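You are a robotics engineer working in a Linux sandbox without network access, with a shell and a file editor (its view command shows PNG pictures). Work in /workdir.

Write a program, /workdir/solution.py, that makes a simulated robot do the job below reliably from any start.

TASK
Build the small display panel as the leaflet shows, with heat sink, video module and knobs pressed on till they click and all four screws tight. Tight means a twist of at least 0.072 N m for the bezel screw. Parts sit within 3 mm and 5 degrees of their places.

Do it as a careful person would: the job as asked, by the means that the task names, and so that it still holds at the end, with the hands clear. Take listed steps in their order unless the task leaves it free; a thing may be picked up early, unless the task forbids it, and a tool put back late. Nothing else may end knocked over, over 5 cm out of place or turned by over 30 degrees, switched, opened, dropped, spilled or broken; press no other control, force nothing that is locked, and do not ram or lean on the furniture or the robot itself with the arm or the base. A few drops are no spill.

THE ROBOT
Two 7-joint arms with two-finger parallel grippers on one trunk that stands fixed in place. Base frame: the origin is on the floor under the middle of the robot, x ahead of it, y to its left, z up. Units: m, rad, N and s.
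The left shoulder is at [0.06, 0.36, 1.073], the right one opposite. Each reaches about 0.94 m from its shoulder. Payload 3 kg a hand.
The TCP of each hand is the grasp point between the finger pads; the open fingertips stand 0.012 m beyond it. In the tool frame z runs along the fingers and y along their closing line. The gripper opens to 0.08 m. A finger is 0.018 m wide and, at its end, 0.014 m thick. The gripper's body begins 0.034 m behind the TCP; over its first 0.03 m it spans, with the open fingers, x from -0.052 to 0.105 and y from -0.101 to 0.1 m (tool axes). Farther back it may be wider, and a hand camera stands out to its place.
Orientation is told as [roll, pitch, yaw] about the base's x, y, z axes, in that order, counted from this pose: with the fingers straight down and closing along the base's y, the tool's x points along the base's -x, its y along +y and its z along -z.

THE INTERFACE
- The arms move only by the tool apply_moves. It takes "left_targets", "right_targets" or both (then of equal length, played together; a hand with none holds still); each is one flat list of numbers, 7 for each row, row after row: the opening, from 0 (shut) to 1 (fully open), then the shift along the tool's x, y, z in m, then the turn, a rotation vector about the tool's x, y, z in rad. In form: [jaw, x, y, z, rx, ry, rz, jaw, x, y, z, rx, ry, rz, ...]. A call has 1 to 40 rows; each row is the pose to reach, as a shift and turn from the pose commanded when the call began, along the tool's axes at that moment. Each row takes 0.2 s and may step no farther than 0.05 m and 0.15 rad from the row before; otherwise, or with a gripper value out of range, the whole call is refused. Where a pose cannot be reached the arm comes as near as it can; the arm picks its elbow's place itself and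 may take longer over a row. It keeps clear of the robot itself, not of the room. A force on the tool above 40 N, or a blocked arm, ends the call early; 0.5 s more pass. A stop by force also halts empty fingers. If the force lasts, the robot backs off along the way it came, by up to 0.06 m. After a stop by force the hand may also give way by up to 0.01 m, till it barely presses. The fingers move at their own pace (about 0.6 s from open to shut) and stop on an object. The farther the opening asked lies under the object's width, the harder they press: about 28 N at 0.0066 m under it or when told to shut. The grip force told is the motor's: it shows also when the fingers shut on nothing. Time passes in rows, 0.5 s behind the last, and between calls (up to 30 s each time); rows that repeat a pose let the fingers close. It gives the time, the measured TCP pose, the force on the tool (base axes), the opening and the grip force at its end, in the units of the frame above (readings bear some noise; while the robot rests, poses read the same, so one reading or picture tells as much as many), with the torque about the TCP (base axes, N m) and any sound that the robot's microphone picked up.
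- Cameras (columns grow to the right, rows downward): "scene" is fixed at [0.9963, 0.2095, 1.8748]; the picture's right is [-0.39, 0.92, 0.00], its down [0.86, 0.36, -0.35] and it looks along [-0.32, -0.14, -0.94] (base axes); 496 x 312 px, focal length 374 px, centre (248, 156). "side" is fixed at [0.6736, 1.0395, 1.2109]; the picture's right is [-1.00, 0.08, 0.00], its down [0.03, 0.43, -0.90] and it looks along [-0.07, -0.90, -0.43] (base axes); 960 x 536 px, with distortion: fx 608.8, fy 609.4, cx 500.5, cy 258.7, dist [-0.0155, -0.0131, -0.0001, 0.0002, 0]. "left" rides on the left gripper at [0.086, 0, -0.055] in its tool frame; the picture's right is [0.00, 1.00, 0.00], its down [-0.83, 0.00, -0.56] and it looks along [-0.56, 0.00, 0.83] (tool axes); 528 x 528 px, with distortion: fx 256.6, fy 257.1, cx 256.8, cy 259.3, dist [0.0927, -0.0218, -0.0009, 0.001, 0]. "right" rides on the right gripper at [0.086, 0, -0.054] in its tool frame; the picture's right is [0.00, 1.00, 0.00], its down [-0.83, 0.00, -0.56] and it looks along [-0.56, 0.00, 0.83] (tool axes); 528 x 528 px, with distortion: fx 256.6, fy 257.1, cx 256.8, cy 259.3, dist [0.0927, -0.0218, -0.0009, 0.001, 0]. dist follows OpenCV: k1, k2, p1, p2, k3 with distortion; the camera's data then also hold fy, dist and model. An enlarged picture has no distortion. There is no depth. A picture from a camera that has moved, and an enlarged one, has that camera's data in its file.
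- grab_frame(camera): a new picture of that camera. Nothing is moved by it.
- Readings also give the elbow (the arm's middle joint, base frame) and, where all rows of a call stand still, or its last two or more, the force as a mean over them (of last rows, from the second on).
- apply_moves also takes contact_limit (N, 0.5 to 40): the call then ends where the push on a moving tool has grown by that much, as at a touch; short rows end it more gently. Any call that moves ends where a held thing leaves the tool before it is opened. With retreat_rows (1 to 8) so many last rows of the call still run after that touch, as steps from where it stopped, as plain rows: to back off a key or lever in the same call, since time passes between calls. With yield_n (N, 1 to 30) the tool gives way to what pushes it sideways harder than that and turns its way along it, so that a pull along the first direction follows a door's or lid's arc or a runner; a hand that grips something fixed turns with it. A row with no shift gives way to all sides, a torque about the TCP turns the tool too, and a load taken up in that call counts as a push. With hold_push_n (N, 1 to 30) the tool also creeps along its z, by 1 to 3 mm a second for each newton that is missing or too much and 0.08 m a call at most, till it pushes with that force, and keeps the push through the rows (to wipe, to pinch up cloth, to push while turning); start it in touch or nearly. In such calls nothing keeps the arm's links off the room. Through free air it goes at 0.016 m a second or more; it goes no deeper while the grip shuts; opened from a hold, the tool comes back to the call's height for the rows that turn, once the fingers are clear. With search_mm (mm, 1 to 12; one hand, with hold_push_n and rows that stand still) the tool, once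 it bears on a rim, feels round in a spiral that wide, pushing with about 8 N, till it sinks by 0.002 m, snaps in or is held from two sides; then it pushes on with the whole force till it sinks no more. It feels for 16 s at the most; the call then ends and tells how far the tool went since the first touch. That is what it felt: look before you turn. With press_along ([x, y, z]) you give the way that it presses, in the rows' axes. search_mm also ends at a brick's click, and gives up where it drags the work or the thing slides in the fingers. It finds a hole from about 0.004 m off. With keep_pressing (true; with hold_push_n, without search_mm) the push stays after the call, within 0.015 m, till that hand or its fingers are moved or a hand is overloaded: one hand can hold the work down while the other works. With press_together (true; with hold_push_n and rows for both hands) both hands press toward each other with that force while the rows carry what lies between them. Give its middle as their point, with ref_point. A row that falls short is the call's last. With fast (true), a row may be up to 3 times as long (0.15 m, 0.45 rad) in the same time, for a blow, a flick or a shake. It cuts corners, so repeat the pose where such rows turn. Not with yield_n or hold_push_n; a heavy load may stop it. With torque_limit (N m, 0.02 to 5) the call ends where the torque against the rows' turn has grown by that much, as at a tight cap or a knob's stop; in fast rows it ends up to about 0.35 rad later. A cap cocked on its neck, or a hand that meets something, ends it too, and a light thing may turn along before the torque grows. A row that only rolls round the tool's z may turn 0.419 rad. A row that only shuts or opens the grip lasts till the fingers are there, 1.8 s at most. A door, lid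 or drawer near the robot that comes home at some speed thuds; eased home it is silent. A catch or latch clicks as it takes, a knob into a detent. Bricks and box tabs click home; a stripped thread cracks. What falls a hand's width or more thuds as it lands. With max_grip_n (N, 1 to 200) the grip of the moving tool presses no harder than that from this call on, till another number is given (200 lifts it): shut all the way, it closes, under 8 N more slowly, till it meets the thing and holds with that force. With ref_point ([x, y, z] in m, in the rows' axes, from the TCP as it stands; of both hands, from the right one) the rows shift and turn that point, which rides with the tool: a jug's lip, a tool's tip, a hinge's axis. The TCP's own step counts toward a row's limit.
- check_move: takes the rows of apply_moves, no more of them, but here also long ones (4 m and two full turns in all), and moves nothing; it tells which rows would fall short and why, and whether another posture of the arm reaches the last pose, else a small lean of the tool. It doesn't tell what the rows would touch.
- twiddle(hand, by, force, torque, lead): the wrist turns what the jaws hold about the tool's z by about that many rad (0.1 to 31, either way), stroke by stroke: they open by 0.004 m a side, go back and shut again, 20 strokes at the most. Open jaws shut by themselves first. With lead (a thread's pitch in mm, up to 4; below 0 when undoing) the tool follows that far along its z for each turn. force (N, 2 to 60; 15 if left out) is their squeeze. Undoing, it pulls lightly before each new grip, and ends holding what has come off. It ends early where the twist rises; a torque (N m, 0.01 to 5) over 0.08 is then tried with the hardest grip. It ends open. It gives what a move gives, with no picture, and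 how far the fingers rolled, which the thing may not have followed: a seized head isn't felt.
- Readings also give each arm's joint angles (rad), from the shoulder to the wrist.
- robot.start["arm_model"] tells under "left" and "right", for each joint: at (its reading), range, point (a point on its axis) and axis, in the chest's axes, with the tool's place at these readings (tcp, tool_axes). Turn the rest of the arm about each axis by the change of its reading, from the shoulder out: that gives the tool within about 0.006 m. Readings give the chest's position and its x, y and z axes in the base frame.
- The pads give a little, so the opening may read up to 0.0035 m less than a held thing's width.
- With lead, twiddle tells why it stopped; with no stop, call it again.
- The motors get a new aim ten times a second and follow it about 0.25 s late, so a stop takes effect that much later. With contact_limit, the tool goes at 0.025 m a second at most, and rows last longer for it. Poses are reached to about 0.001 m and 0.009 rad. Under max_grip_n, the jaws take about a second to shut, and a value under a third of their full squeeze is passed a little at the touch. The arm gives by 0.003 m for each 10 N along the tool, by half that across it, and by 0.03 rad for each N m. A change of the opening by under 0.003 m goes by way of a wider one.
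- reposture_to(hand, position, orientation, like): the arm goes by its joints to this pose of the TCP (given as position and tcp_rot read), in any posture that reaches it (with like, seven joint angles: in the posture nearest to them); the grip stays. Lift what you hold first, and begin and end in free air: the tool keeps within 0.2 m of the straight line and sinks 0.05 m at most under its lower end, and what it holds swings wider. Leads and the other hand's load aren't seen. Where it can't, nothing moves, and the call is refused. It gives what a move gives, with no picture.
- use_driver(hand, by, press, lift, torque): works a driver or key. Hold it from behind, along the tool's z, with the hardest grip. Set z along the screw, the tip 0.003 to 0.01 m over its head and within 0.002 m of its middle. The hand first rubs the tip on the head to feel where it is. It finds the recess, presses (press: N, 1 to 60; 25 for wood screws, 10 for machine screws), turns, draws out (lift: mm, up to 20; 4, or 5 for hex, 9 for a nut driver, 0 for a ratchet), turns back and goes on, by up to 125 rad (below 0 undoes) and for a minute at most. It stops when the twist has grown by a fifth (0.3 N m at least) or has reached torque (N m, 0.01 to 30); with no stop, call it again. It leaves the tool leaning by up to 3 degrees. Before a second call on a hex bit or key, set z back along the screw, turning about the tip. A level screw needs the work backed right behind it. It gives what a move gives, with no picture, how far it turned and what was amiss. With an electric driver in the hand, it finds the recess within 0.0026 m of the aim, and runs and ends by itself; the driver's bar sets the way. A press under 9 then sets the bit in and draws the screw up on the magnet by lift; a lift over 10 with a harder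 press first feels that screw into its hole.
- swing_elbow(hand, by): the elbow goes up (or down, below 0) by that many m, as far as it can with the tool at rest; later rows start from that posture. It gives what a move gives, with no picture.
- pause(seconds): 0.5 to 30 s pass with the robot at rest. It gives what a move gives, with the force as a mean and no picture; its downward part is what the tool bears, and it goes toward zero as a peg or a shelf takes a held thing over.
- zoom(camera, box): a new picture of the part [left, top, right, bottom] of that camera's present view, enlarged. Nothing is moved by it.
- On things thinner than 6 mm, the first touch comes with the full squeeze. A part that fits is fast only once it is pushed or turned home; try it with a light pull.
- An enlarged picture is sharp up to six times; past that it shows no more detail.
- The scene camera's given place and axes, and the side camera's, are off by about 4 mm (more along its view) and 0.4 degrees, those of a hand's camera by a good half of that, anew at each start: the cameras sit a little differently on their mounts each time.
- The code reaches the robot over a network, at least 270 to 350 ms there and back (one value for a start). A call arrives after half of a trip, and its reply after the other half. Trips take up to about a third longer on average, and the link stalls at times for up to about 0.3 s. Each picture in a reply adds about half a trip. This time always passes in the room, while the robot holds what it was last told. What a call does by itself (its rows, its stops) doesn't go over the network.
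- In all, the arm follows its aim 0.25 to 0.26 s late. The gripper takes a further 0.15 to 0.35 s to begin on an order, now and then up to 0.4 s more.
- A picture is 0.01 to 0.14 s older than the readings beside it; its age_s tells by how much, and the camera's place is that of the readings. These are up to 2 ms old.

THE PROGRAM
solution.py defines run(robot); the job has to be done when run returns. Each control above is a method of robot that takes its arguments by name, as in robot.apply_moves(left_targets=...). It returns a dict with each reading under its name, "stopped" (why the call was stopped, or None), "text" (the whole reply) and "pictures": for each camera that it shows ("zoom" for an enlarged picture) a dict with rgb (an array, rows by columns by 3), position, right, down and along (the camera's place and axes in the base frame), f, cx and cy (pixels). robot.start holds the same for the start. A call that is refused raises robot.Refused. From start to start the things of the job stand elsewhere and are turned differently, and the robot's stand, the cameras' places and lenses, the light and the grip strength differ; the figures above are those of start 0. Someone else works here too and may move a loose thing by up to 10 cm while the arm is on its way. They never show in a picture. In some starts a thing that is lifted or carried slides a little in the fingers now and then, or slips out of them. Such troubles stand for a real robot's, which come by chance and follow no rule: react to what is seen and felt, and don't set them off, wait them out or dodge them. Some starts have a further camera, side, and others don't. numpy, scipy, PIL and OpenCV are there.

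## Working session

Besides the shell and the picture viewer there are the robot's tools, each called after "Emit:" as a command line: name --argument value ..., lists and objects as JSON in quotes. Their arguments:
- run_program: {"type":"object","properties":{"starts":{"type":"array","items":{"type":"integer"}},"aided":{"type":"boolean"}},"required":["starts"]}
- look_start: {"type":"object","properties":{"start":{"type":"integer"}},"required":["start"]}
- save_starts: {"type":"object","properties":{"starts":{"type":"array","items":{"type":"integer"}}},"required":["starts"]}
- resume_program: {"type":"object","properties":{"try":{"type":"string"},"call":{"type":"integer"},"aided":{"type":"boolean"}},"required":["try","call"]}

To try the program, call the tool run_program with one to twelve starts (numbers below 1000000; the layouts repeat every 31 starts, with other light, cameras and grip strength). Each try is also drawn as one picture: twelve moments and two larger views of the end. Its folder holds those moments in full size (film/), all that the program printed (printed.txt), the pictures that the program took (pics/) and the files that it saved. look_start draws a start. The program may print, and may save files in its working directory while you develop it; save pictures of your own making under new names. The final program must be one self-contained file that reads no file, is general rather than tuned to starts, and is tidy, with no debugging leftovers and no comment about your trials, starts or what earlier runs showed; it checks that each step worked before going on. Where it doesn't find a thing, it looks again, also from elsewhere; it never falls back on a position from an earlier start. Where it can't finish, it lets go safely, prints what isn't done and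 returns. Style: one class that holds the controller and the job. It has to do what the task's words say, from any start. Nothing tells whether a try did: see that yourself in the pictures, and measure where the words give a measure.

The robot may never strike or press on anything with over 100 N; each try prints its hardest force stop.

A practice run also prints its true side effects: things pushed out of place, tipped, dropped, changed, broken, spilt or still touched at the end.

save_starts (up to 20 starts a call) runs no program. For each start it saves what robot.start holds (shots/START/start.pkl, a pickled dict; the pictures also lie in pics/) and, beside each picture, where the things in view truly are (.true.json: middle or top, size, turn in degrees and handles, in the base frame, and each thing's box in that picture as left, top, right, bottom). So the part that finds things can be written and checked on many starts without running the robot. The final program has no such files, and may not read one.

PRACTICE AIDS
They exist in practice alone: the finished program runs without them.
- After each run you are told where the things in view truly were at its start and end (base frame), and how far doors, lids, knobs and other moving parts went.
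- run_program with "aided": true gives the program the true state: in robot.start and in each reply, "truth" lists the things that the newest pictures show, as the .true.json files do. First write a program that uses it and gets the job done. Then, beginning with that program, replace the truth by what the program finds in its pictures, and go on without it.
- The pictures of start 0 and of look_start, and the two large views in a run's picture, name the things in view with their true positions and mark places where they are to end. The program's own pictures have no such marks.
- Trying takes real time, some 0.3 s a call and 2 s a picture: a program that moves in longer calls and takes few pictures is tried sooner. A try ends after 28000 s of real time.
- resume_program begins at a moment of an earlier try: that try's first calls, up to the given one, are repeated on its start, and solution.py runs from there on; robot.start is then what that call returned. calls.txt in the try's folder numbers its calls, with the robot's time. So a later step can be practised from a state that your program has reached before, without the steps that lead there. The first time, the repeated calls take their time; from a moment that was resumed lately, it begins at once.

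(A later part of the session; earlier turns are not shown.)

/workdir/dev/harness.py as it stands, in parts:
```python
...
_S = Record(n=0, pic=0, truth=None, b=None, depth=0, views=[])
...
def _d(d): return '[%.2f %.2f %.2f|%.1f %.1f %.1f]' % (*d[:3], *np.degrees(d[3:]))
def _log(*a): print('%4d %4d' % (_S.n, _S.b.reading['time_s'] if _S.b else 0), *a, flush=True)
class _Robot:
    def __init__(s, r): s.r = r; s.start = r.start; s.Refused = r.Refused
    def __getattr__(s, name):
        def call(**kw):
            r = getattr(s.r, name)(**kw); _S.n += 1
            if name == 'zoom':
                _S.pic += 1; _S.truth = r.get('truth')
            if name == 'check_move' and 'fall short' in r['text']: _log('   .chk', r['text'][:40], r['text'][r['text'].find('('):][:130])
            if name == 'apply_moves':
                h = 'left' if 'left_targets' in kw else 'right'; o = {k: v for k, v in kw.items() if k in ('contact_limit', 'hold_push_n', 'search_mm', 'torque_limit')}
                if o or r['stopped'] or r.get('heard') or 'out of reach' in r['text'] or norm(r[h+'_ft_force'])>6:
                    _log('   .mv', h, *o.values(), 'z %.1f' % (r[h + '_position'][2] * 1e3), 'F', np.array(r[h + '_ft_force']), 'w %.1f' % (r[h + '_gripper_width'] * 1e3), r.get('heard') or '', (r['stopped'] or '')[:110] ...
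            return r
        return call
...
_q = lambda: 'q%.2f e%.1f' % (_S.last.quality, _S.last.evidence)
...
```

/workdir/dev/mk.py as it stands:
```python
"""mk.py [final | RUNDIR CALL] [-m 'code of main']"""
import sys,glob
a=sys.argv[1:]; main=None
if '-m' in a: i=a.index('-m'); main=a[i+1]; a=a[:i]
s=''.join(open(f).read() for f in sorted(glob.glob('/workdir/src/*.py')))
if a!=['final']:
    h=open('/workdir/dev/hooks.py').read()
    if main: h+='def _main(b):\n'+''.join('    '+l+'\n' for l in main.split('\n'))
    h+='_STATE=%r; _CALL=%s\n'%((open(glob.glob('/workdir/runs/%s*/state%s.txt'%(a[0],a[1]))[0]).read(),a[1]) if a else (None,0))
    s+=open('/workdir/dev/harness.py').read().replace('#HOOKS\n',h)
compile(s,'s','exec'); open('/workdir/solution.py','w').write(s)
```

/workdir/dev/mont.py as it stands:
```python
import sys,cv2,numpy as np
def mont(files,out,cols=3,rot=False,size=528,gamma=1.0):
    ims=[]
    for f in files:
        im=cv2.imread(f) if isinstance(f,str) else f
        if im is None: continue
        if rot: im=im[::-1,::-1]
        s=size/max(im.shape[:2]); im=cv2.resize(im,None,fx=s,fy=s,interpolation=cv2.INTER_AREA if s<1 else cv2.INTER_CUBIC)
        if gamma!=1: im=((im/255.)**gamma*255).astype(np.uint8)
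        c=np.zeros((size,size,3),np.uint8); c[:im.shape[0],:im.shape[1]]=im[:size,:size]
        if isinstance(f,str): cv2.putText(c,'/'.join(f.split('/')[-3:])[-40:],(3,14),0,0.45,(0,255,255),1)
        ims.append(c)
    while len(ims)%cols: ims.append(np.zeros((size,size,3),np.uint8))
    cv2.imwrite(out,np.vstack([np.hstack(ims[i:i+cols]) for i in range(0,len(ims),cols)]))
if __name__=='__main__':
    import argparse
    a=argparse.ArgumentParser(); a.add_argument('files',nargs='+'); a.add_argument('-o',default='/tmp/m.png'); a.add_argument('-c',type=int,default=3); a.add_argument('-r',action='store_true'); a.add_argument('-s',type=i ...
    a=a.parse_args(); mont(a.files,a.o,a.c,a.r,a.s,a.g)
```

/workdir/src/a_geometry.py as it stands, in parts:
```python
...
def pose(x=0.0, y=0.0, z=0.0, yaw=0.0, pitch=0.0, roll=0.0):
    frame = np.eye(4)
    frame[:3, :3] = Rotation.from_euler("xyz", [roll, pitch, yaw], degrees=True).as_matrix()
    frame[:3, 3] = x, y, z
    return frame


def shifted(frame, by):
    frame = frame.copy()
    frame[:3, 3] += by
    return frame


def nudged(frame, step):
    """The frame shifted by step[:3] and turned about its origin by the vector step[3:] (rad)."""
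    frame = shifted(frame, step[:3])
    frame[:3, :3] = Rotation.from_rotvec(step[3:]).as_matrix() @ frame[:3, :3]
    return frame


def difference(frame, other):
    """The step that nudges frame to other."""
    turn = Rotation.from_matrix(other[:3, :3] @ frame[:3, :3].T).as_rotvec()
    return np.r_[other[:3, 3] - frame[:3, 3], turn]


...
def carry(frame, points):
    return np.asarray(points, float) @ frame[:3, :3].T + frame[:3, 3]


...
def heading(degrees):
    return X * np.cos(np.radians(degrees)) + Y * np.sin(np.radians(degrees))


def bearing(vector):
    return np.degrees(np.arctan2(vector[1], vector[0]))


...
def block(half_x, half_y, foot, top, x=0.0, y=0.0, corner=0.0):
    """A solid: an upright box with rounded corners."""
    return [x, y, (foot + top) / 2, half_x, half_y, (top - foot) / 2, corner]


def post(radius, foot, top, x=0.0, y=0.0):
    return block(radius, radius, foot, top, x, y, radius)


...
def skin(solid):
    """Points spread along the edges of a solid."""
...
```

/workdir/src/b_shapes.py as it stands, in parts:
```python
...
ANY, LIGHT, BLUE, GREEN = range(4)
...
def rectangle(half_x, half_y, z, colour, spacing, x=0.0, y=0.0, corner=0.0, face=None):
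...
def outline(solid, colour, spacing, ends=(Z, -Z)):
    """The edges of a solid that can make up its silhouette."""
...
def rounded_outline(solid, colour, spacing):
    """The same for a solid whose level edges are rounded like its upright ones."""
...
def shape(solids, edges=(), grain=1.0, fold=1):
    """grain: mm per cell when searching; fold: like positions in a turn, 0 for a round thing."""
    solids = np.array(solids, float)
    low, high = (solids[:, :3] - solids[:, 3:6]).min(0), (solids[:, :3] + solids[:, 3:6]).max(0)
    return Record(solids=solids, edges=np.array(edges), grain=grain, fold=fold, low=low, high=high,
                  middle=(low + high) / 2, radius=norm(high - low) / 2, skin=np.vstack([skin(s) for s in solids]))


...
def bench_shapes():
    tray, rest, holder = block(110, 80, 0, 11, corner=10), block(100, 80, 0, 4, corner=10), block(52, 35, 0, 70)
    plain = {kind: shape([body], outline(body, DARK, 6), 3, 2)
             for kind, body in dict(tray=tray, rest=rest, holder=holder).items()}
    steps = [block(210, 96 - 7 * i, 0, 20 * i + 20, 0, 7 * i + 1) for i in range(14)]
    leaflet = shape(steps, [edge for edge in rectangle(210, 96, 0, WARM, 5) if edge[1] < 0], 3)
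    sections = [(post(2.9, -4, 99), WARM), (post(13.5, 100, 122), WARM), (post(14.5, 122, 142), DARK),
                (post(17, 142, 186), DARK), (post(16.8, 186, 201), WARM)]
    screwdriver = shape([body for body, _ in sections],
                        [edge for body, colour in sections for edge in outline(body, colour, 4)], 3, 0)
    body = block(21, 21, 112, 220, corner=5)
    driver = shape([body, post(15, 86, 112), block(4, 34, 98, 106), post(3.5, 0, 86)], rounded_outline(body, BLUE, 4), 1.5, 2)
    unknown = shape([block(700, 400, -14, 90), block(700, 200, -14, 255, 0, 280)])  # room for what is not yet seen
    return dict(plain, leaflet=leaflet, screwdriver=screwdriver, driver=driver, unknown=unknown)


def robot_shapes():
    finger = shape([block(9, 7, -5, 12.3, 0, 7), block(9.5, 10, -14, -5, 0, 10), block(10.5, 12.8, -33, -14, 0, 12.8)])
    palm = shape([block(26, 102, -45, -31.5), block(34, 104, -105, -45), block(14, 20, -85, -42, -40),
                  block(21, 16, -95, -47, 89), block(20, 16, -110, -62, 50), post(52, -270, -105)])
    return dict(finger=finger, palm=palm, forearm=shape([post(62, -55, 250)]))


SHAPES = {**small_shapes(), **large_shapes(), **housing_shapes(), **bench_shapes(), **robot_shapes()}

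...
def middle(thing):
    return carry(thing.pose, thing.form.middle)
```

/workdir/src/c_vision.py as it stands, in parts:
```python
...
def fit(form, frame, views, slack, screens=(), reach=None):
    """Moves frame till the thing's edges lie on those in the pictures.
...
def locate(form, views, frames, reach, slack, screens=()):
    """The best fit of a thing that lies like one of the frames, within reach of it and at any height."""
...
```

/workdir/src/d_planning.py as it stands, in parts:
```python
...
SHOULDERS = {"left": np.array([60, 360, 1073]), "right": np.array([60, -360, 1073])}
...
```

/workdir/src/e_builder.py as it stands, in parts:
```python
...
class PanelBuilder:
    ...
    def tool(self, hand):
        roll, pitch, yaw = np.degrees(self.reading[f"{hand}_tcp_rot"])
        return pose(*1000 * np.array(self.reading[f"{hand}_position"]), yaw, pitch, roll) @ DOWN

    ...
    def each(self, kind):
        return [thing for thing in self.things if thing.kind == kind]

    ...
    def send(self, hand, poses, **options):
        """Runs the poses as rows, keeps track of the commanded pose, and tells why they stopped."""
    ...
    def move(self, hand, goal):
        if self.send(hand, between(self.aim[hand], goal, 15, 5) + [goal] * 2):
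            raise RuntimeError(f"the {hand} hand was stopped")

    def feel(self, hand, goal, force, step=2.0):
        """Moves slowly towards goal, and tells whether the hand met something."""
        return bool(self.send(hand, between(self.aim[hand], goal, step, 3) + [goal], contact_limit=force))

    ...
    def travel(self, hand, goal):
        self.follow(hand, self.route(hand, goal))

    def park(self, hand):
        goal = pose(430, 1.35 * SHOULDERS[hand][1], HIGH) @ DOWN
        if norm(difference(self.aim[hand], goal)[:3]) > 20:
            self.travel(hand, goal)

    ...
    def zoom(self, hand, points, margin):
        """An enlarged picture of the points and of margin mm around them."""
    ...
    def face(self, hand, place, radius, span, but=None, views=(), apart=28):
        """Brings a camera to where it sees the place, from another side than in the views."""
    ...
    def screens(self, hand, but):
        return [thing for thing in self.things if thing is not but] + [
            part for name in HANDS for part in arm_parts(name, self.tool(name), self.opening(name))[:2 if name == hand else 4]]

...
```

View /workdir/pics/m.png

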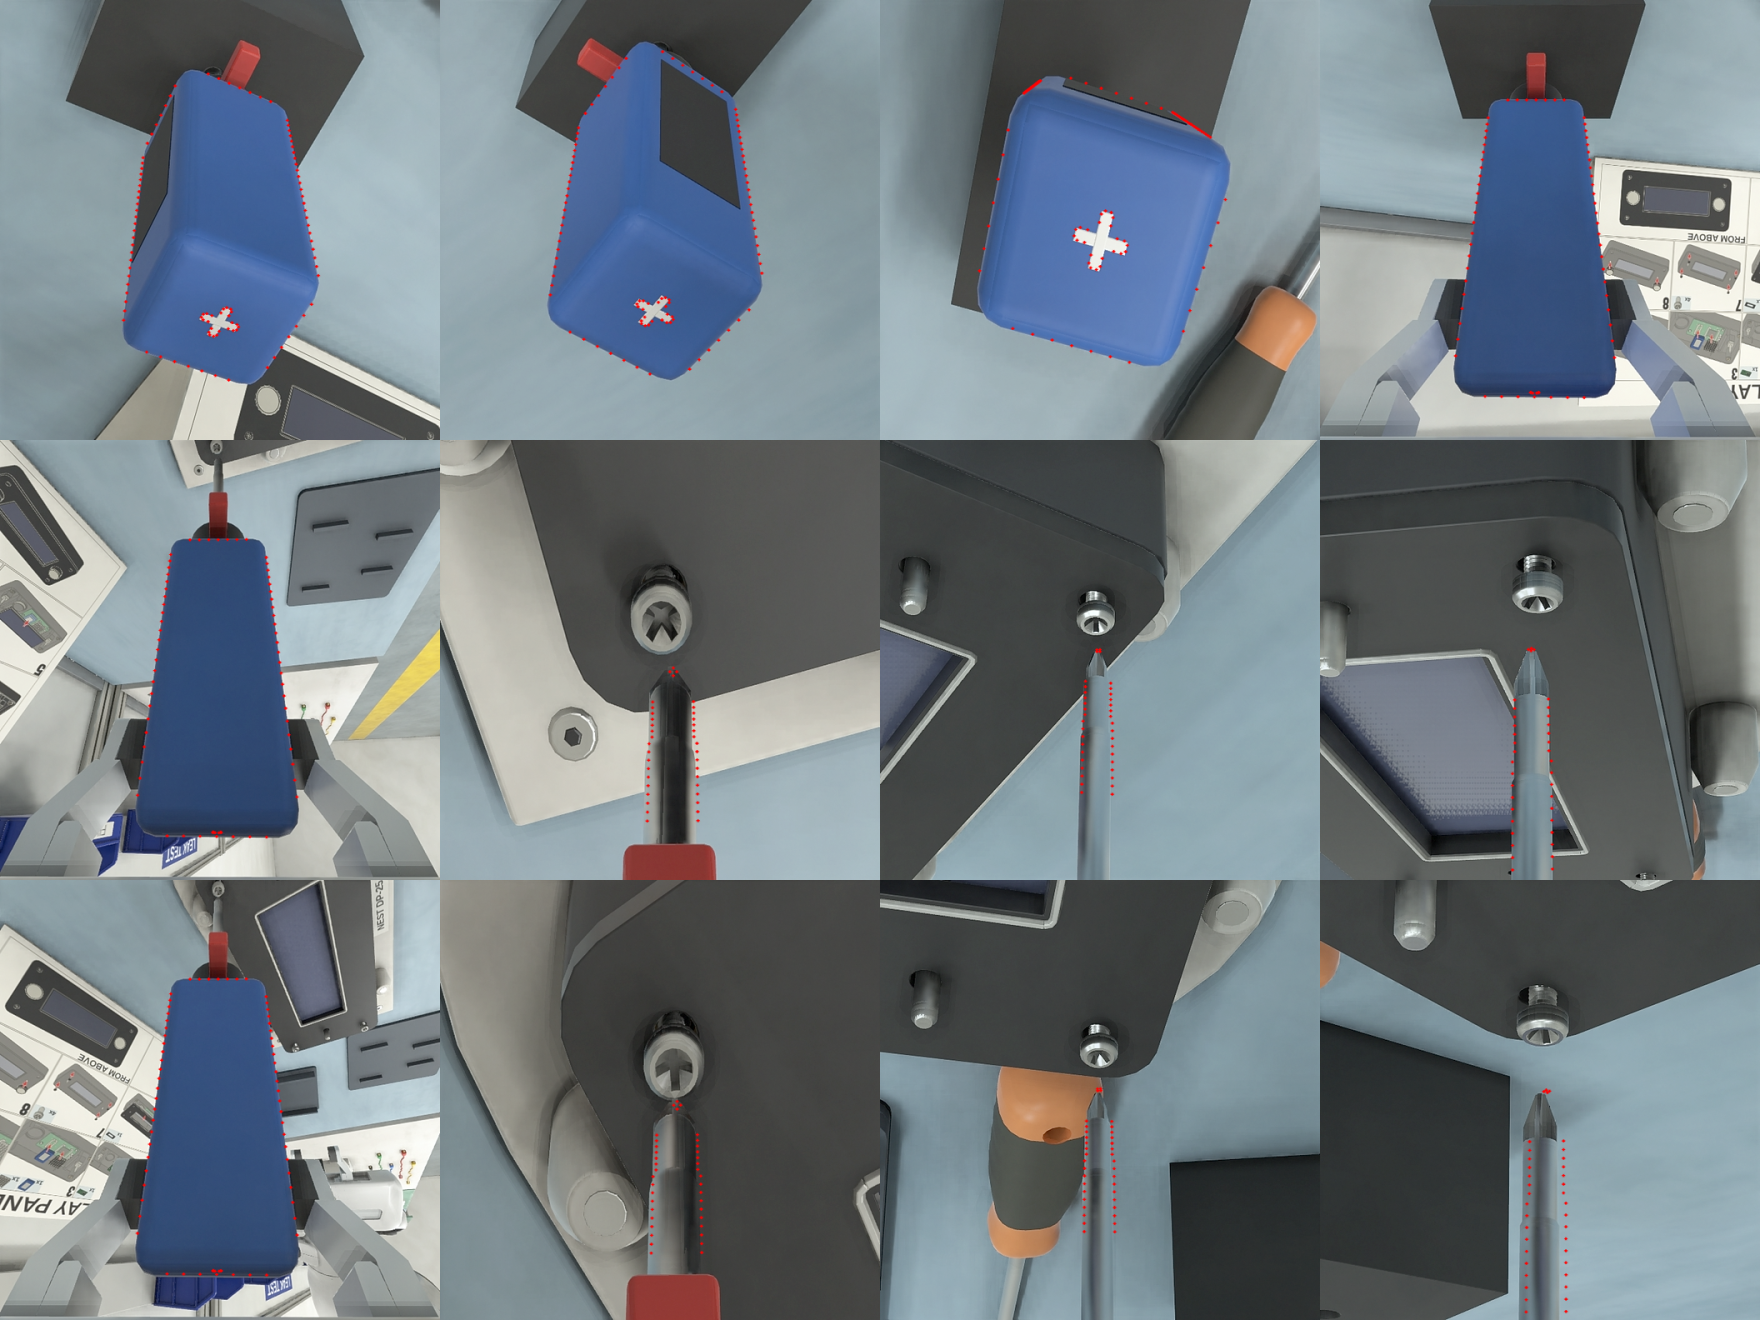

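```bash
cd /workdir; for r in 011 012 013; do echo == $r; cut -c1-330 runs/${r}_start0/printed.txt | tail -14; done; ls runs/013_start0
```

```text
== 011
right_gripper_width: 0.0419
right_grip_force: 28.3
right_joint angles: [0.641, 0.899, 0.127, 1.026, -0.134, 0.794, 0.072]
right_elbow: [0.2922, -0.1748, 1.2042]
right joints allow a turn about the tool's z of: [2.269, -4.014]
chest position: [-0.0001, -0.0, 1.0732]
chest axes: [[1.0, 0.0, 0.0002], [0.0, 1.0, 0.0001], [-0.0002, -0.0001, 1.0]]
   T bezel screw [0.702, 0.199, 0.797] -68.0 0 [0.789, 0.805]
   T electric cross screwdriver [0.702, 0.198, 0.955] -50.0 0 [0.888, 1.022]
   T electric cross screwdriver shaft [0.702, 0.198, 0.851] None None None
up t 204.4 None [0.7036, 0.1997, 1.0122] [0.002, -0.419, 0.698] F [0.1, -0.5, -3.0] M [0.06, 0.01, -0.01] w 0.0416 27.8 {}
   T bezel screw [0.702, 0.199, 0.797] -72.0 0 [0.789, 0.805]
   T electric cross screwdriver [0.702, 0.198, 0.971] -50.0 0 [0.903, 1.038]
   T electric cross screwdriver shaft [0.703, 0.198, 0.867] None None None
== 012
left_grip_force: 0.0
left_joint angles: [-0.511, 0.417, 0.298, 1.97, 0.623, 0.911, -2.058]
left_elbow: [0.2486, 0.4374, 1.3309]
right_position: [0.6871, 0.1849, 0.9982]
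right_tcp_rot: [-0.033, -0.592, 0.712]
right_ft_force: [-0.6, 0.3, -3.5]
right_moment: [-0.04, 0.0, 0.02]
right_gripper_width: 0.042
right_grip_force: 28.1
right_joint angles: [0.653, 0.735, 0.08, 1.389, -0.188, 0.433, 0.141]
right_elbow: [0.2725, -0.1
   T bezel screw [0.702, 0.199, 0.801] 24.0 0 [0.793, 0.809]
   T electric cross screwdriver [0.694, 0.188, 0.952] -50.0 11 [0.882, 1.023]
   T electric cross screwdriver shaft [0.71, 0.198, 0.85] None None None
== 013
push t 193.0 stopped in row 27 (right hand): the torque grew by the amount asked; the commanded pose is now the measured one [0.7043, 0.1991, 1.0021] [0.002, -0.424, 0.679] F [0.7, 0.4, -0.4] M [0.17, -0.17, 0.01] w 0.042 28.1 {'stopped in row 27 (right hand)': 'the torque grew by the amount asked; the commanded pose is now the 
time_s: 193.0
left_position: [0.6605, 0.4199, 0.9185]
left_tcp_rot: [0.002, -0.6, -1.4]
left_ft_force: [-0.3, -0.1, -0.5]
left_moment: [0.0, 0.01, 0.0]
left_gripper_width: 0.0156
left_grip_force: 0.0
left_joint angles: [-0.511, 0.417, 0.298, 1.972, 0.623, 0.911, -2.059]
left_elbow: [0.2453, 0.4395, 
after t 194.3 None [0.7043, 0.1991, 1.0021] [0.002, -0.424, 0.679] F [0.14, 0.35, -0.44] M [0.09, -0.06, -0.03] w 0.042 28.2 {}
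   T bezel screw [0.702, 0.199, 0.797] -45.0 0 [0.789, 0.805]
   T electric cross screwdriver shaft [0.702, 0.199, 0.852] None None None
[{'name': 'main board', 'centre': [0.611, 0.381, 0.758], 'size': [0.096, 0.054, 0.011], 'yaw': -98.0, 'tilt': 0, 'foot_top_z': [0.753, 0.764]}, {'name': 'round speaker', 'centre': [0.551, -0.069, 0.747], 'size': [0.034, 0.034, 0.015], 'yaw': -165.0, 'tilt': 0, 'foot_top_z': [0.74, 0.755]}, {'name': 'display module', 'centre': [0
calls.txt
film
film.png
pics
printed.txt
solution.py
```

```bash
cd /workdir; python3 - <<'E'
p='src/b_shapes.py'; s=open(p).read()
a=s.index("    body = block(21, 21, 112, 220, corner=5)"); b=s.index("    unknown = shape")
s=s[:a]+s[b:]
s=s.replace("screwdriver=screwdriver, driver=driver, unknown=unknown)",'''screwdriver=screwdriver, unknown=unknown)


def driver_shapes():
    cross = [edge for half in ((5, 1.1), (1.1, 5)) for edge in rectangle(*half, 220, LIGHT, 1.4) if norm(edge[:2]) > 2.2]
    solids = [block(21, 21, 118, 214, corner=7), block(18.5, 18.5, 114.5, 217.5, corner=7), post(14, 86, 219.8),
              block(4, 34, 98, 106), post(2.9, 0, 86)]
    driver = shape(solids, rounded_outline(block(21.05, 21.05, 112, 220, corner=6.73), BLUE, 4) + cross, 1.5, 2)
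    shaft = [post(2.9, 7.5, 19), post(3.3, 19, 32)]
    return dict(driver=driver, bit=shape(shaft, [edge for part in shaft for edge in outline(part, ANY, 0.8, ends=())], 0.5, 0))''')
s=s.replace("**bench_shapes(), **robot_shapes()}","**bench_shapes(), **driver_shapes(), **robot_shapes()}")
open(p,'w').write(s)
E
cat > /tmp/m.py <<'E'
d=b.each('driver')[0]
def tr(): return [(t['name'][-6:],t['centre'],t['yaw'],t['tilt']) for t in _S.truth if ('bezel screw' in t['name'] and norm(np.array(t['centre'])*1e3-middle(s))<20) or t['name'].endswith('c cross screwdriver')]
for s,(off,lean) in zip(b.each('screw'),[(1.3,0),(2.3,0),(0,8),(0,14)]):
    top=carry(s.pose,[0,0,15.7]); br=bearing(top-SHOULDERS['right'])
    fr=pose(*top+9*Z,br,-lean)@pose(yaw=-90)
    b.park('left')
    b.travel('right',fr@inv(d.held))
    f=fit(d.form,d.pose,[b.zoom('right',carry(d.pose,d.form.skin[d.form.skin[:,2]>100]),8)],(5,5,5),b.screens('right',d)); _log('hold',_q(),_d(difference(d.pose,f.pose))); d.pose=f.pose; d.held=inv(b.tool('right'))@f.pose
    vs=[]
    for i in range(2):
        b.face('left',top+3*Z,5,170,s,vs,40); vs.append(b.zoom('left',top+14*Z,26))
    sc=[t for t in b.screens('left',s) if t is not d]
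    f=locate(s.form,vs,[s.pose],4,(5,5,3),sc); _log('screw',_q(),_d(difference(s.pose,f.pose))); top=carry(f.pose,[0,0,15.7])
    g=fit(SHAPES['bit'],d.pose,vs,(0.5,0.1,0.1),sc,1.5); _log('bit',_q(),_d(difference(d.pose,g.pose)))
    ax=d.pose[:3,2]
    goal=shifted(b.tool('right'),top-g.pose[:3,3]+off*heading(br+45))
    b.move('right',shifted(goal,3*ax)); b.feel('right',shifted(goal,-8*ax),3,1); _log('depth %.1f'%(goal[2,3]-b.tool('right')[2,3]))
    cv2.imwrite('in%d.jpg'%_S.n,b.zoom('left',top,20).image[:,:,::-1]); _log(tr())
    for k in range(2):
        a=b.aim['right']
        b.send('right',[nudged(a,np.r_[0,0,0,-0.001*(i+1)*ax]) for i in range(40)],hold_push_n=12,press_along=[float(x) for x in -ax@a[:3,:3]],torque_limit=0.15)
        _log('depth %.1f'%(goal[2,3]-b.tool('right')[2,3]),b.reading['right_moment'])
        cv2.imwrite('in%d.jpg'%_S.n,b.zoom('left',top,20).image[:,:,::-1]); _log(tr())
    b.move('right',shifted(b.aim['right'],20*ax))
E
python3 dev/mk.py 025_start2 384 -m "$(cat /tmp/m.py)"
```

```text
(no output)
```

Emit:
resume_program --try "025_start2" --call 384 --aided true

```text
start 2: the program ran to its end; ended at 783 s after 53 calls; force stops 0; side effects: dp drivers power is still touched; picture: runs/026_start2/film.png
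truly, at the start (base frame, m): main board middle [0.56, 0.25, 0.758], turned -96.0 degrees; round speaker middle [0.511, -0.254, 0.747], turned 87.0 degrees; display module middle [0.639, 0.242, 0.758], turned -96.0 degrees; panel bezel middle [0.803, 0.295, 0.762], turned -100.0 degrees; heat sink middle [0.577, -0.22, 0.746], turned -115.0 degrees; video module middle [0.512, -0.546, 0.747], turned -161.0 degrees; bezel screw middle [0.52, -0.069, 0.748], turned 70.0 degrees; bezel screw middle [0.536, -0.148, 0.748], turned 48.0 degrees; bezel screw middle [0.592, -0.093, 0.748], turned 96.0 degrees; bezel screw middle [0.481, -0.385, 0.748], turned 177.0 degrees; control knob middle [0.666, -0.299, 0.76], turned -18.0 degrees; control knob middle [0.716, -0.531, 0.749], turned -173.0 degrees; display rest middle [0.599, 0.246, 0.746], turned -96.0 degrees; bezel rest middle [0.803, 0.295, 0.749], turned -100.0 degrees; small parts board middle [0.605, -0.39, 0.745], turned -90.0 degrees; electric cross screwdriver middle [0.831, -0.341, 0.899], turned -75.0 degrees
truly, at the end (base frame, m): display module middle [0.695, -0.061, 0.789], turned -90.0 degrees; panel bezel middle [0.695, -0.061, 0.797], turned -90.0 degrees; bezel screw middle [0.654, 0.049, 0.801], turned 64.0 degrees; bezel screw middle [0.736, -0.17, 0.797], turned -19.0 degrees; bezel screw middle [0.652, -0.169, 0.801], turned 146.0 degrees; bezel screw middle [0.738, 0.048, 0.797], turned -154.0 degrees; control knob middle [0.666, -0.299, 0.76], turned -18.0 degrees; control knob middle [0.716, -0.531, 0.749], turned -173.0 degrees; electric cross screwdriver middle [0.63, -0.175, 0.969], turned -72.0 degrees; way bar (green end pushed in: it drives in; red: o middle [0.631, -0.175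, 0.918], slid to 0.005 (shut -0.005, open 0.005); electric cross screwdriver shaft middle [0.642, -0.172, 0.866], turned to -11625.7 degrees (shut 0.0, open 360.0); panel housing middle [0.695, -0.06, 0.784], turned -90.0 degrees; cross screwdriver middle [0.736, -0.338, 0.755], turned -89.0 degrees; tool block middle [0.831, -0.34, 0.775], turned -75.0 degrees; small parts board middle [0.605, -0.39, 0.745], turned -90.0 degrees; leaflet middle [1.028, -0.01, 0.873], turned -83.0 degrees
truly, parts that move: way bar (green end pushed in: it drives in; red: o slides from -5 (shut) to 5 (open) mm: 5 at the start, 5 to 5 on the way, 5 at the end; electric cross screwdriver shaft turns from 0 (shut) to 360 (open) degrees: 0 at the start, -11625.7 to 0 on the way, -11625.7 at the end
-0.12 -0.13 -0.00|-0.0 -0.0 -5.5]
 399  701    .mv right 3 z 1009.2 F [ 0.6 -0.5 -3.1] w 42.0  stopped in row 4 (right hand): the force on the tool changed by as much as was asked; the commanded pose now l 
 399  702 depth -0.4
[ WARN:0@79.195] global loadsave.cpp:1063 imwrite_ Unsupported depth image for selected encoder is fallbacked to CV_8U.
 400  702 [(' screw', [0.738, 0.048, 0.801], -148.0, 0), ('driver', [0.737, 0.049, 0.962], -58.0, 0)]
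 401  702    .mv right 12 0.15 z 1005.2 F [-0.4  0.4 10. ] w 42.0   
 401  712 depth 3.6 [0.01, 0.25, 0.04]
 402  712 [(' screw', [0.738, 0.048, 0.797], -154.0, 0), ('driver', [0.738, 0.05, 0.958], -61.0, 1)]
 403  712    .mv right 12 0.15 z 1005.1 F [ 0.3 -0.4 10.2] w 42.0   
 403  721 depth 3.7 [0.06, -0.02, -0.01]
 404  721 [(' screw', [0.738, 0.048, 0.797], -154.0, 0), ('driver', [0.738, 0.05, 0.958], -63.0, 1)]
 411  733 hold q0.97 e4.6 [-1.52 -0.46 0.50|-0.1 0.4 -0.4]
 419  747 screw q0.78 e5.0 [-1.44 0.96 -1.10|-0.4 2.4 -0.4]
 419  747 bit q0.89 e5.4 [-0.42 0.10 0.00|0.0 -0.0 2.0]
 421  749    .mv right 3 z 1009.3 F [ 0.5 -0.6 -3.5] w 42.0  stopped in row 7 (right hand): the force on the tool changed by as much as was asked; the commanded pose now l 
 421  751 depth -0.7
 422  751 [(' screw', [0.736, -0.17, 0.801], 66.0, 0), ('driver', [0.739, -0.167, 0.962], -75.0, 0)]
 423  751    .mv right 12 0.15 z 1003.1 F [-0.1 -0.9  1.1] w 42.0  stopped in row 27 (right hand): the torque grew by the amount asked; the commanded pose is now the measured on 
 423  758 depth 5.5 [-0.14, 0.16, 0.05]
 424  758 [(' screw', [0.736, -0.169, 0.797], -6.0, 0), ('driver', [0.739, -0.167, 0.956], -76.0, 1)]
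 425  758    .mv right 12 0.15 z 1002.9 F [ 0.  -0.4  0.1] w 42.0  stopped in row 7 (right hand): the torque grew by the amount asked; the commanded pose is now the measured one 
 425  761 depth 5.7 [-0.04, -0.09, 0.0]
 426  761 [(' screw', [0.736, -0.17, 0.797], -19.0, 0), ('driver', [0.739, -0.167, 0.956], -76.0, 1)]
 433  774 hold q0.94 e4.3 [-4.32 -1.99 -0.60|-0.6 1.2 0.2]
Traceback (most recent call last):
  File "solution.py", line 1224, in run
    try: _main(b)
         ~~~~~^^^
  File "solution.py", line 1201, in _main
    b.face('left',top+3*Z,5,170,s,vs,40); vs.append(b.zoom('left',top+14*Z,26))
    ~~~~~~^^^^^^^^^^^^^^^^^^^^^^^^^^^^^^
  File "solution.py", line 879, in face
    raise RuntimeError(f"the {hand} camera finds no view")
RuntimeError: the left camera finds no view

 437  782 END pictures 14 real 252 cpu 3
```

```bash
cd /workdir; head -4 runs/026_start2/printed.txt | cut -c1-200; ls runs/026_start2/*.jpg | xargs -n1 basename | tr '\n' ' '; python3 dev/mont.py runs/026_start2/v0397_bit_1*.jpg runs/026_start2/in40*.jpg runs/026_start2/v0419_bit_1*.jpg runs/026_start2/in42*.jpg -o pics/m.png -c 4 -s 400 -g 0.8
```

```text
 389  683 hold q0.89 e4.0 [0.35 1.40 -0.56|0.4 0.0 0.3]
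 397  698 screw q0.74 e4.6 [-0.52 -0.62 -0.42|0.4 1.1 0.3]
 397  698 bit q0.87 e5.2 [-0.12 -0.13 -0.00|-0.0 -0.0 -5.5]
 399  701    .mv right 3 z 1009.2 F [ 0.6 -0.5 -3.1] w 42.0  stopped in row 4 (right hand): the force on the tool changed by as much as was asked; the commanded pose now l 
in399.jpg in401.jpg in403.jpg in421.jpg in423.jpg in425.jpg v0389_driver_0_q88.jpg v0397_bit_0_q87.jpg v0397_bit_1_q87.jpg v0397_screw_0_q73.jpg v0397_screw_1_q73.jpg v0411_driver_0_q97.jpg v0419_bit_0_q88.jpg v0419_bit_1_q88.jpg v0419_screw_0_q77.jpg v0419_screw_1_q77.jpg v0433_driver_0_q94.jpg 
```

View /workdir/pics/m.png

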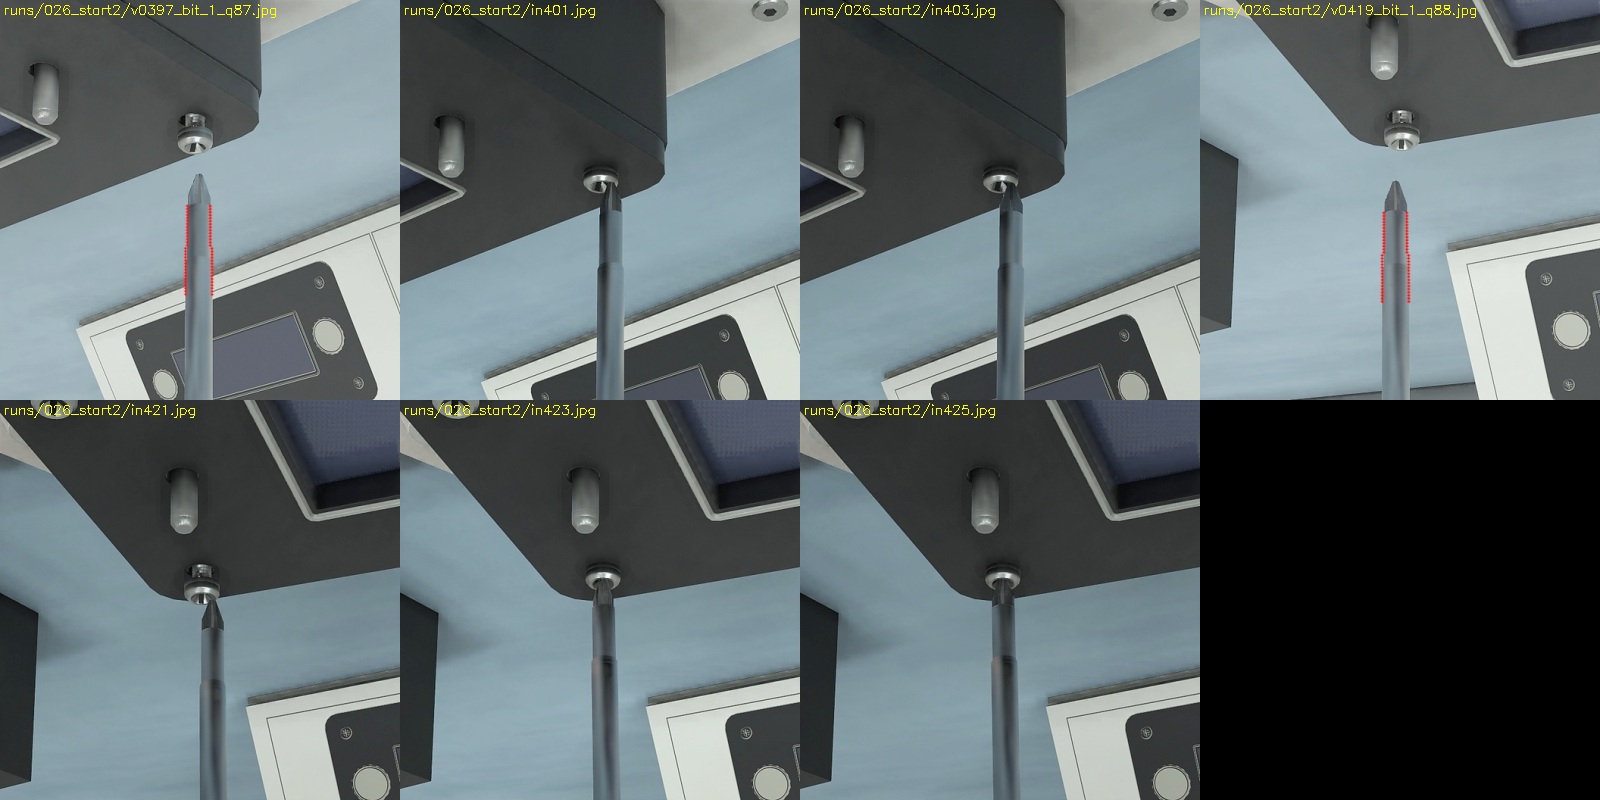

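```bash
cd /workdir; cat > /tmp/m.py <<'E'
d=b.each('driver')[0]
def tr(): return [(t['centre'],t['yaw'],t['tilt']) for t in _S.truth if ('bezel screw' in t['name'] and norm(np.array(t['centre'])*1e3-middle(s))<20) or t['name'].endswith('c cross screwdriver')]
def shot(): cv2.imwrite('in%d.jpg'%_S.n,b.zoom('left',top,20).image[:,:,::-1].astype(np.uint8)); _log(tr())
S=b.each('screw')
for s,lean in zip([S[0],S[3],S[1]],[7,11,15]):
    top=carry(s.pose,[0,0,15.7]); br=bearing(top-SHOULDERS['right'])
    fr=pose(*top+9*Z,br,-lean)@pose(yaw=-90)
    b.park('left')
    b.travel('right',fr@inv(d.held))
    f=fit(d.form,d.pose,[b.zoom('right',carry(d.pose,d.form.skin[d.form.skin[:,2]>100]),8)],(5,5,5),b.screens('right',d)); d.pose=f.pose; d.held=inv(b.tool('right'))@f.pose
    vs=[]
    for i in range(2):
        b.face('left',top+3*Z,5,170,s,vs,30); vs.append(b.zoom('left',top+14*Z,26))
    sc=[t for t in b.screens('left',s) if t is not d]
    f=locate(s.form,vs,[s.pose],4,(5,5,3),sc); top=carry(f.pose,[0,0,15.7])
    g=fit(SHAPES['bit'],d.pose,vs,(0.5,0.1,0.1),sc,1.5); _log('bit',_q(),_d(difference(d.pose,g.pose)))
    ax=d.pose[:3,2]; top=top-g.pose[:3,3]+d.pose[:3,3]
    goal=shifted(b.tool('right'),top-d.pose[:3,3])
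    for k in range(4):
        b.move('right',shifted(goal,3*ax)); m0=top-d.pose[:3,3]; b.feel('right',shifted(goal,-8*ax),2.5,1); m=top-d.pose[:3,3]; dep=m@ax; m-=ax*dep; _log('miss',m0-ax*(m0@ax),m,'depth %.1f'%dep)
        if norm(m)<0.6: break
        goal=shifted(goal,0.7*m)
    shot()
    for k in range(2):
        a=b.aim['right']
        b.send('right',[nudged(a,np.r_[0,0,0,-0.001*(i+1)*ax]) for i in range(40)],hold_push_n=12,press_along=[float(x) for x in -ax@a[:3,:3]],torque_limit=0.15)
        _log('depth %.1f'%((top-d.pose[:3,3])@ax),b.reading['right_moment']); shot()
    b.move('right',shifted(b.aim['right'],20*ax))
E
python3 - <<'E'
p='/workdir/dev/harness.py'; s=open(p).read()
s=s.replace("(r['stopped'] or '')[:110].replace('the force on the tool changed by as much as was asked; the commanded pose now lies on','touch')","_short(r['stopped'])")
s=s.replace("class _Robot:","""import re as _re
def _short(t): return _re.sub(r'stopped in row (\\d+) \\(\\w+ hand\\):', r'r\\1', (t or '').split('; the commanded')[0]).replace('the force on the tool changed by as much as was asked','touch').replace('the torque grew by the amount asked','torque').replace('it sank and bears again, or is held from two sides','sank')[:150]
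class _Robot:""")
open(p,'w').write(s)
E
python3 dev/mk.py 025_start2 384 -m "$(cat /tmp/m.py)"
```

```text
(no output)
```

Emit:
resume_program --try "025_start2" --call 384 --aided true

```text
start 2: the program ran to its end; ended at 794 s after 62 calls; force stops 0; side effects: dp drivers power is still touched; picture: runs/027_start2/film.png
truly, at the start (base frame, m): main board middle [0.56, 0.25, 0.758], turned -96.0 degrees; round speaker middle [0.511, -0.254, 0.747], turned 87.0 degrees; display module middle [0.639, 0.242, 0.758], turned -96.0 degrees; panel bezel middle [0.803, 0.295, 0.762], turned -100.0 degrees; heat sink middle [0.577, -0.22, 0.746], turned -115.0 degrees; video module middle [0.512, -0.546, 0.747], turned -161.0 degrees; bezel screw middle [0.52, -0.069, 0.748], turned 70.0 degrees; bezel screw middle [0.536, -0.148, 0.748], turned 48.0 degrees; bezel screw middle [0.592, -0.093, 0.748], turned 96.0 degrees; bezel screw middle [0.481, -0.385, 0.748], turned 177.0 degrees; control knob middle [0.666, -0.299, 0.76], turned -18.0 degrees; control knob middle [0.716, -0.531, 0.749], turned -173.0 degrees; display rest middle [0.599, 0.246, 0.746], turned -96.0 degrees; bezel rest middle [0.803, 0.295, 0.749], turned -100.0 degrees; small parts board middle [0.605, -0.39, 0.745], turned -90.0 degrees; electric cross screwdriver middle [0.831, -0.341, 0.899], turned -75.0 degrees
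truly, at the end (base frame, m): display module middle [0.697, -0.06, 0.803], turned -93.0 degrees; panel bezel middle [0.695, -0.061, 0.812], turned -93.0 degrees; bezel screw middle [0.659, 0.051, 0.816], turned -51.0 degrees; bezel screw middle [0.732, -0.171, 0.807], turned -19.0 degrees; bezel screw middle [0.648, -0.167, 0.803], turned 143.0 degrees; bezel screw middle [0.742, 0.046, 0.823], turned 89.0 degrees; control knob middle [0.666, -0.299, 0.76], turned -18.0 degrees; control knob middle [0.716, -0.531, 0.749], turned -173.0 degrees; electric cross screwdriver middle [0.697, -0.18, 0.97], turned -76.0 degrees; way bar (green end pushed in: it drives in; red: o middle [0.703, -0.178, 0.919], slid to 0.005 (shut -0.005, open 0.005); electric cross screwdriver shaft middle [0.72, -0.174, 0.869], turned to -5978.3 degrees (shut 0.0, open 360.0); panel housing middle [0.697, -0.059, 0.798], turned -93.0 degrees; cross screwdriver middle [0.736, -0.338, 0.755], turned -89.0 degrees; tool block middle [0.831, -0.34, 0.775], turned -75.0 degrees; display rest middle [0.599, 0.246, 0.746], turned -96.0 degrees; small parts board middle [0.605, -0.39, 0.745], turned -90.0 degrees
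truly, parts that move: way bar (green end pushed in: it drives in; red: o slides from -5 (shut) to 5 (open) mm: 5 at the start, 5 to 5 on the way, 5 at the end; electric cross screwdriver shaft turns from 0 (shut) to 360 (open) degrees: 0 at the start, -5978.3 to 0 on the way, -5978.3 at the end
 396  695 bit q0.89 e5.4 [0.20 -0.59 -0.00|0.0 -0.0 -0.3]
 398  697    .mv right 2.5 z 1004.8 F [ 0.4 -0.5 -2.6] w 42.0  r8 touch 
 398  700 miss [-0.3 -0.2 -0. ] [-0.   0.1  0. ] depth 2.5
 399  700 [([0.738, 0.048, 0.801], -148.0, 0), ([0.722, 0.038, 0.958], -59.0, 7)]
 400  700    .mv right 12 0.15 z 1001.1 F [-0.1 -0.2 -3.7] w 42.0  r26 torque 
 400  706 depth 6.4 [-0.01, -0.03, 0.03]
 401  706 [([0.738, 0.048, 0.797], 156.0, 0), ([0.723, 0.039, 0.954], -60.0, 7)]
 402  706    .mv right 12 0.15 z 1001.9 F [ 0.2 -0.8 -1.5] w 42.0 click r5 torque 
 402  708 depth 5.7 [-0.04, 0.0, 0.0]
 403  708 [([0.738, 0.048, 0.797], 91.0, 0), ([0.723, 0.039, 0.955], -59.0, 6)]
 417  732 bit q0.90 e4.7 [-0.13 -0.58 -0.00|0.0 -0.0 0.1]
 419  734    .mv right 2.5 z 1004.3 F [-0.1 -0.1 -3.7] w 42.0  r6 touch 
 419  736 miss [ 0.6 -0.2  0.1] [-0.1 -0.3 -0. ] depth 1.1
 420  736 [([0.654, 0.049, 0.801], 64.0, 0), ([0.63, 0.033, 0.958], -56.0, 11)]
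 421  736    .mv right 12 0.15 z 999.5 F [ 0.9  0.2 -0.2] w 42.0  r29 torque 
 421  743 depth 6.2 [-0.01, -0.05, 0.18]
 422  743 [([0.654, 0.049, 0.797], -40.0, 0), ([0.631, 0.035, 0.953], -57.0, 10)]
 423  743    .mv right 12 0.15 z 999.5 F [-3.3 -2.  10.9] w 42.0   
 423  752 depth 6.2 [-0.16, 0.21, 0.19]
 424  752 [([0.654, 0.049, 0.797], -40.0, 0), ([0.631, 0.035, 0.953], -59.0, 10)]
 438  777 bit q0.86 e4.2 [-0.26 -0.57 -0.00|0.0 -0.0 -0.5]
 440  779    .mv right 2.5 z 1001.4 F [-0.1 -0.2 -1.9] w 42.0  r7 touch 
 440  781 miss [-0.7  0.7 -0.1] [-0.4 -0.2 -0.1] depth 1.4
 441  781 [([0.737, -0.169, 0.801], 66.0, 0), ([0.7, -0.179, 0.955], -75.0, 15)]
 442  781    .mv right 12 0.15 z 997.1 F [-0.1 -0.6 -0.1] w 42.0  r32 torque 
 442  789 depth 5.8 [0.09, -0.11, 0.02]
 443  789 [([0.738, -0.169, 0.797], 27.0, 0), ([0.701, -0.178, 0.951], -76.0, 15)]
 444  789    .mv right 12 0.15 z 999.2 F [-1.8 -1.9  7.9] w 42.1  r4 torque 
 444  791 depth 3.8 [-1.24, 0.61, 0.5]
 445  791 [([0.736, -0.172, 0.799], -18.0, 7), ([0.701, -0.18, 0.953], -76.0, 14)]
 446  793 END pictures 18 real 260 cpu 3
```

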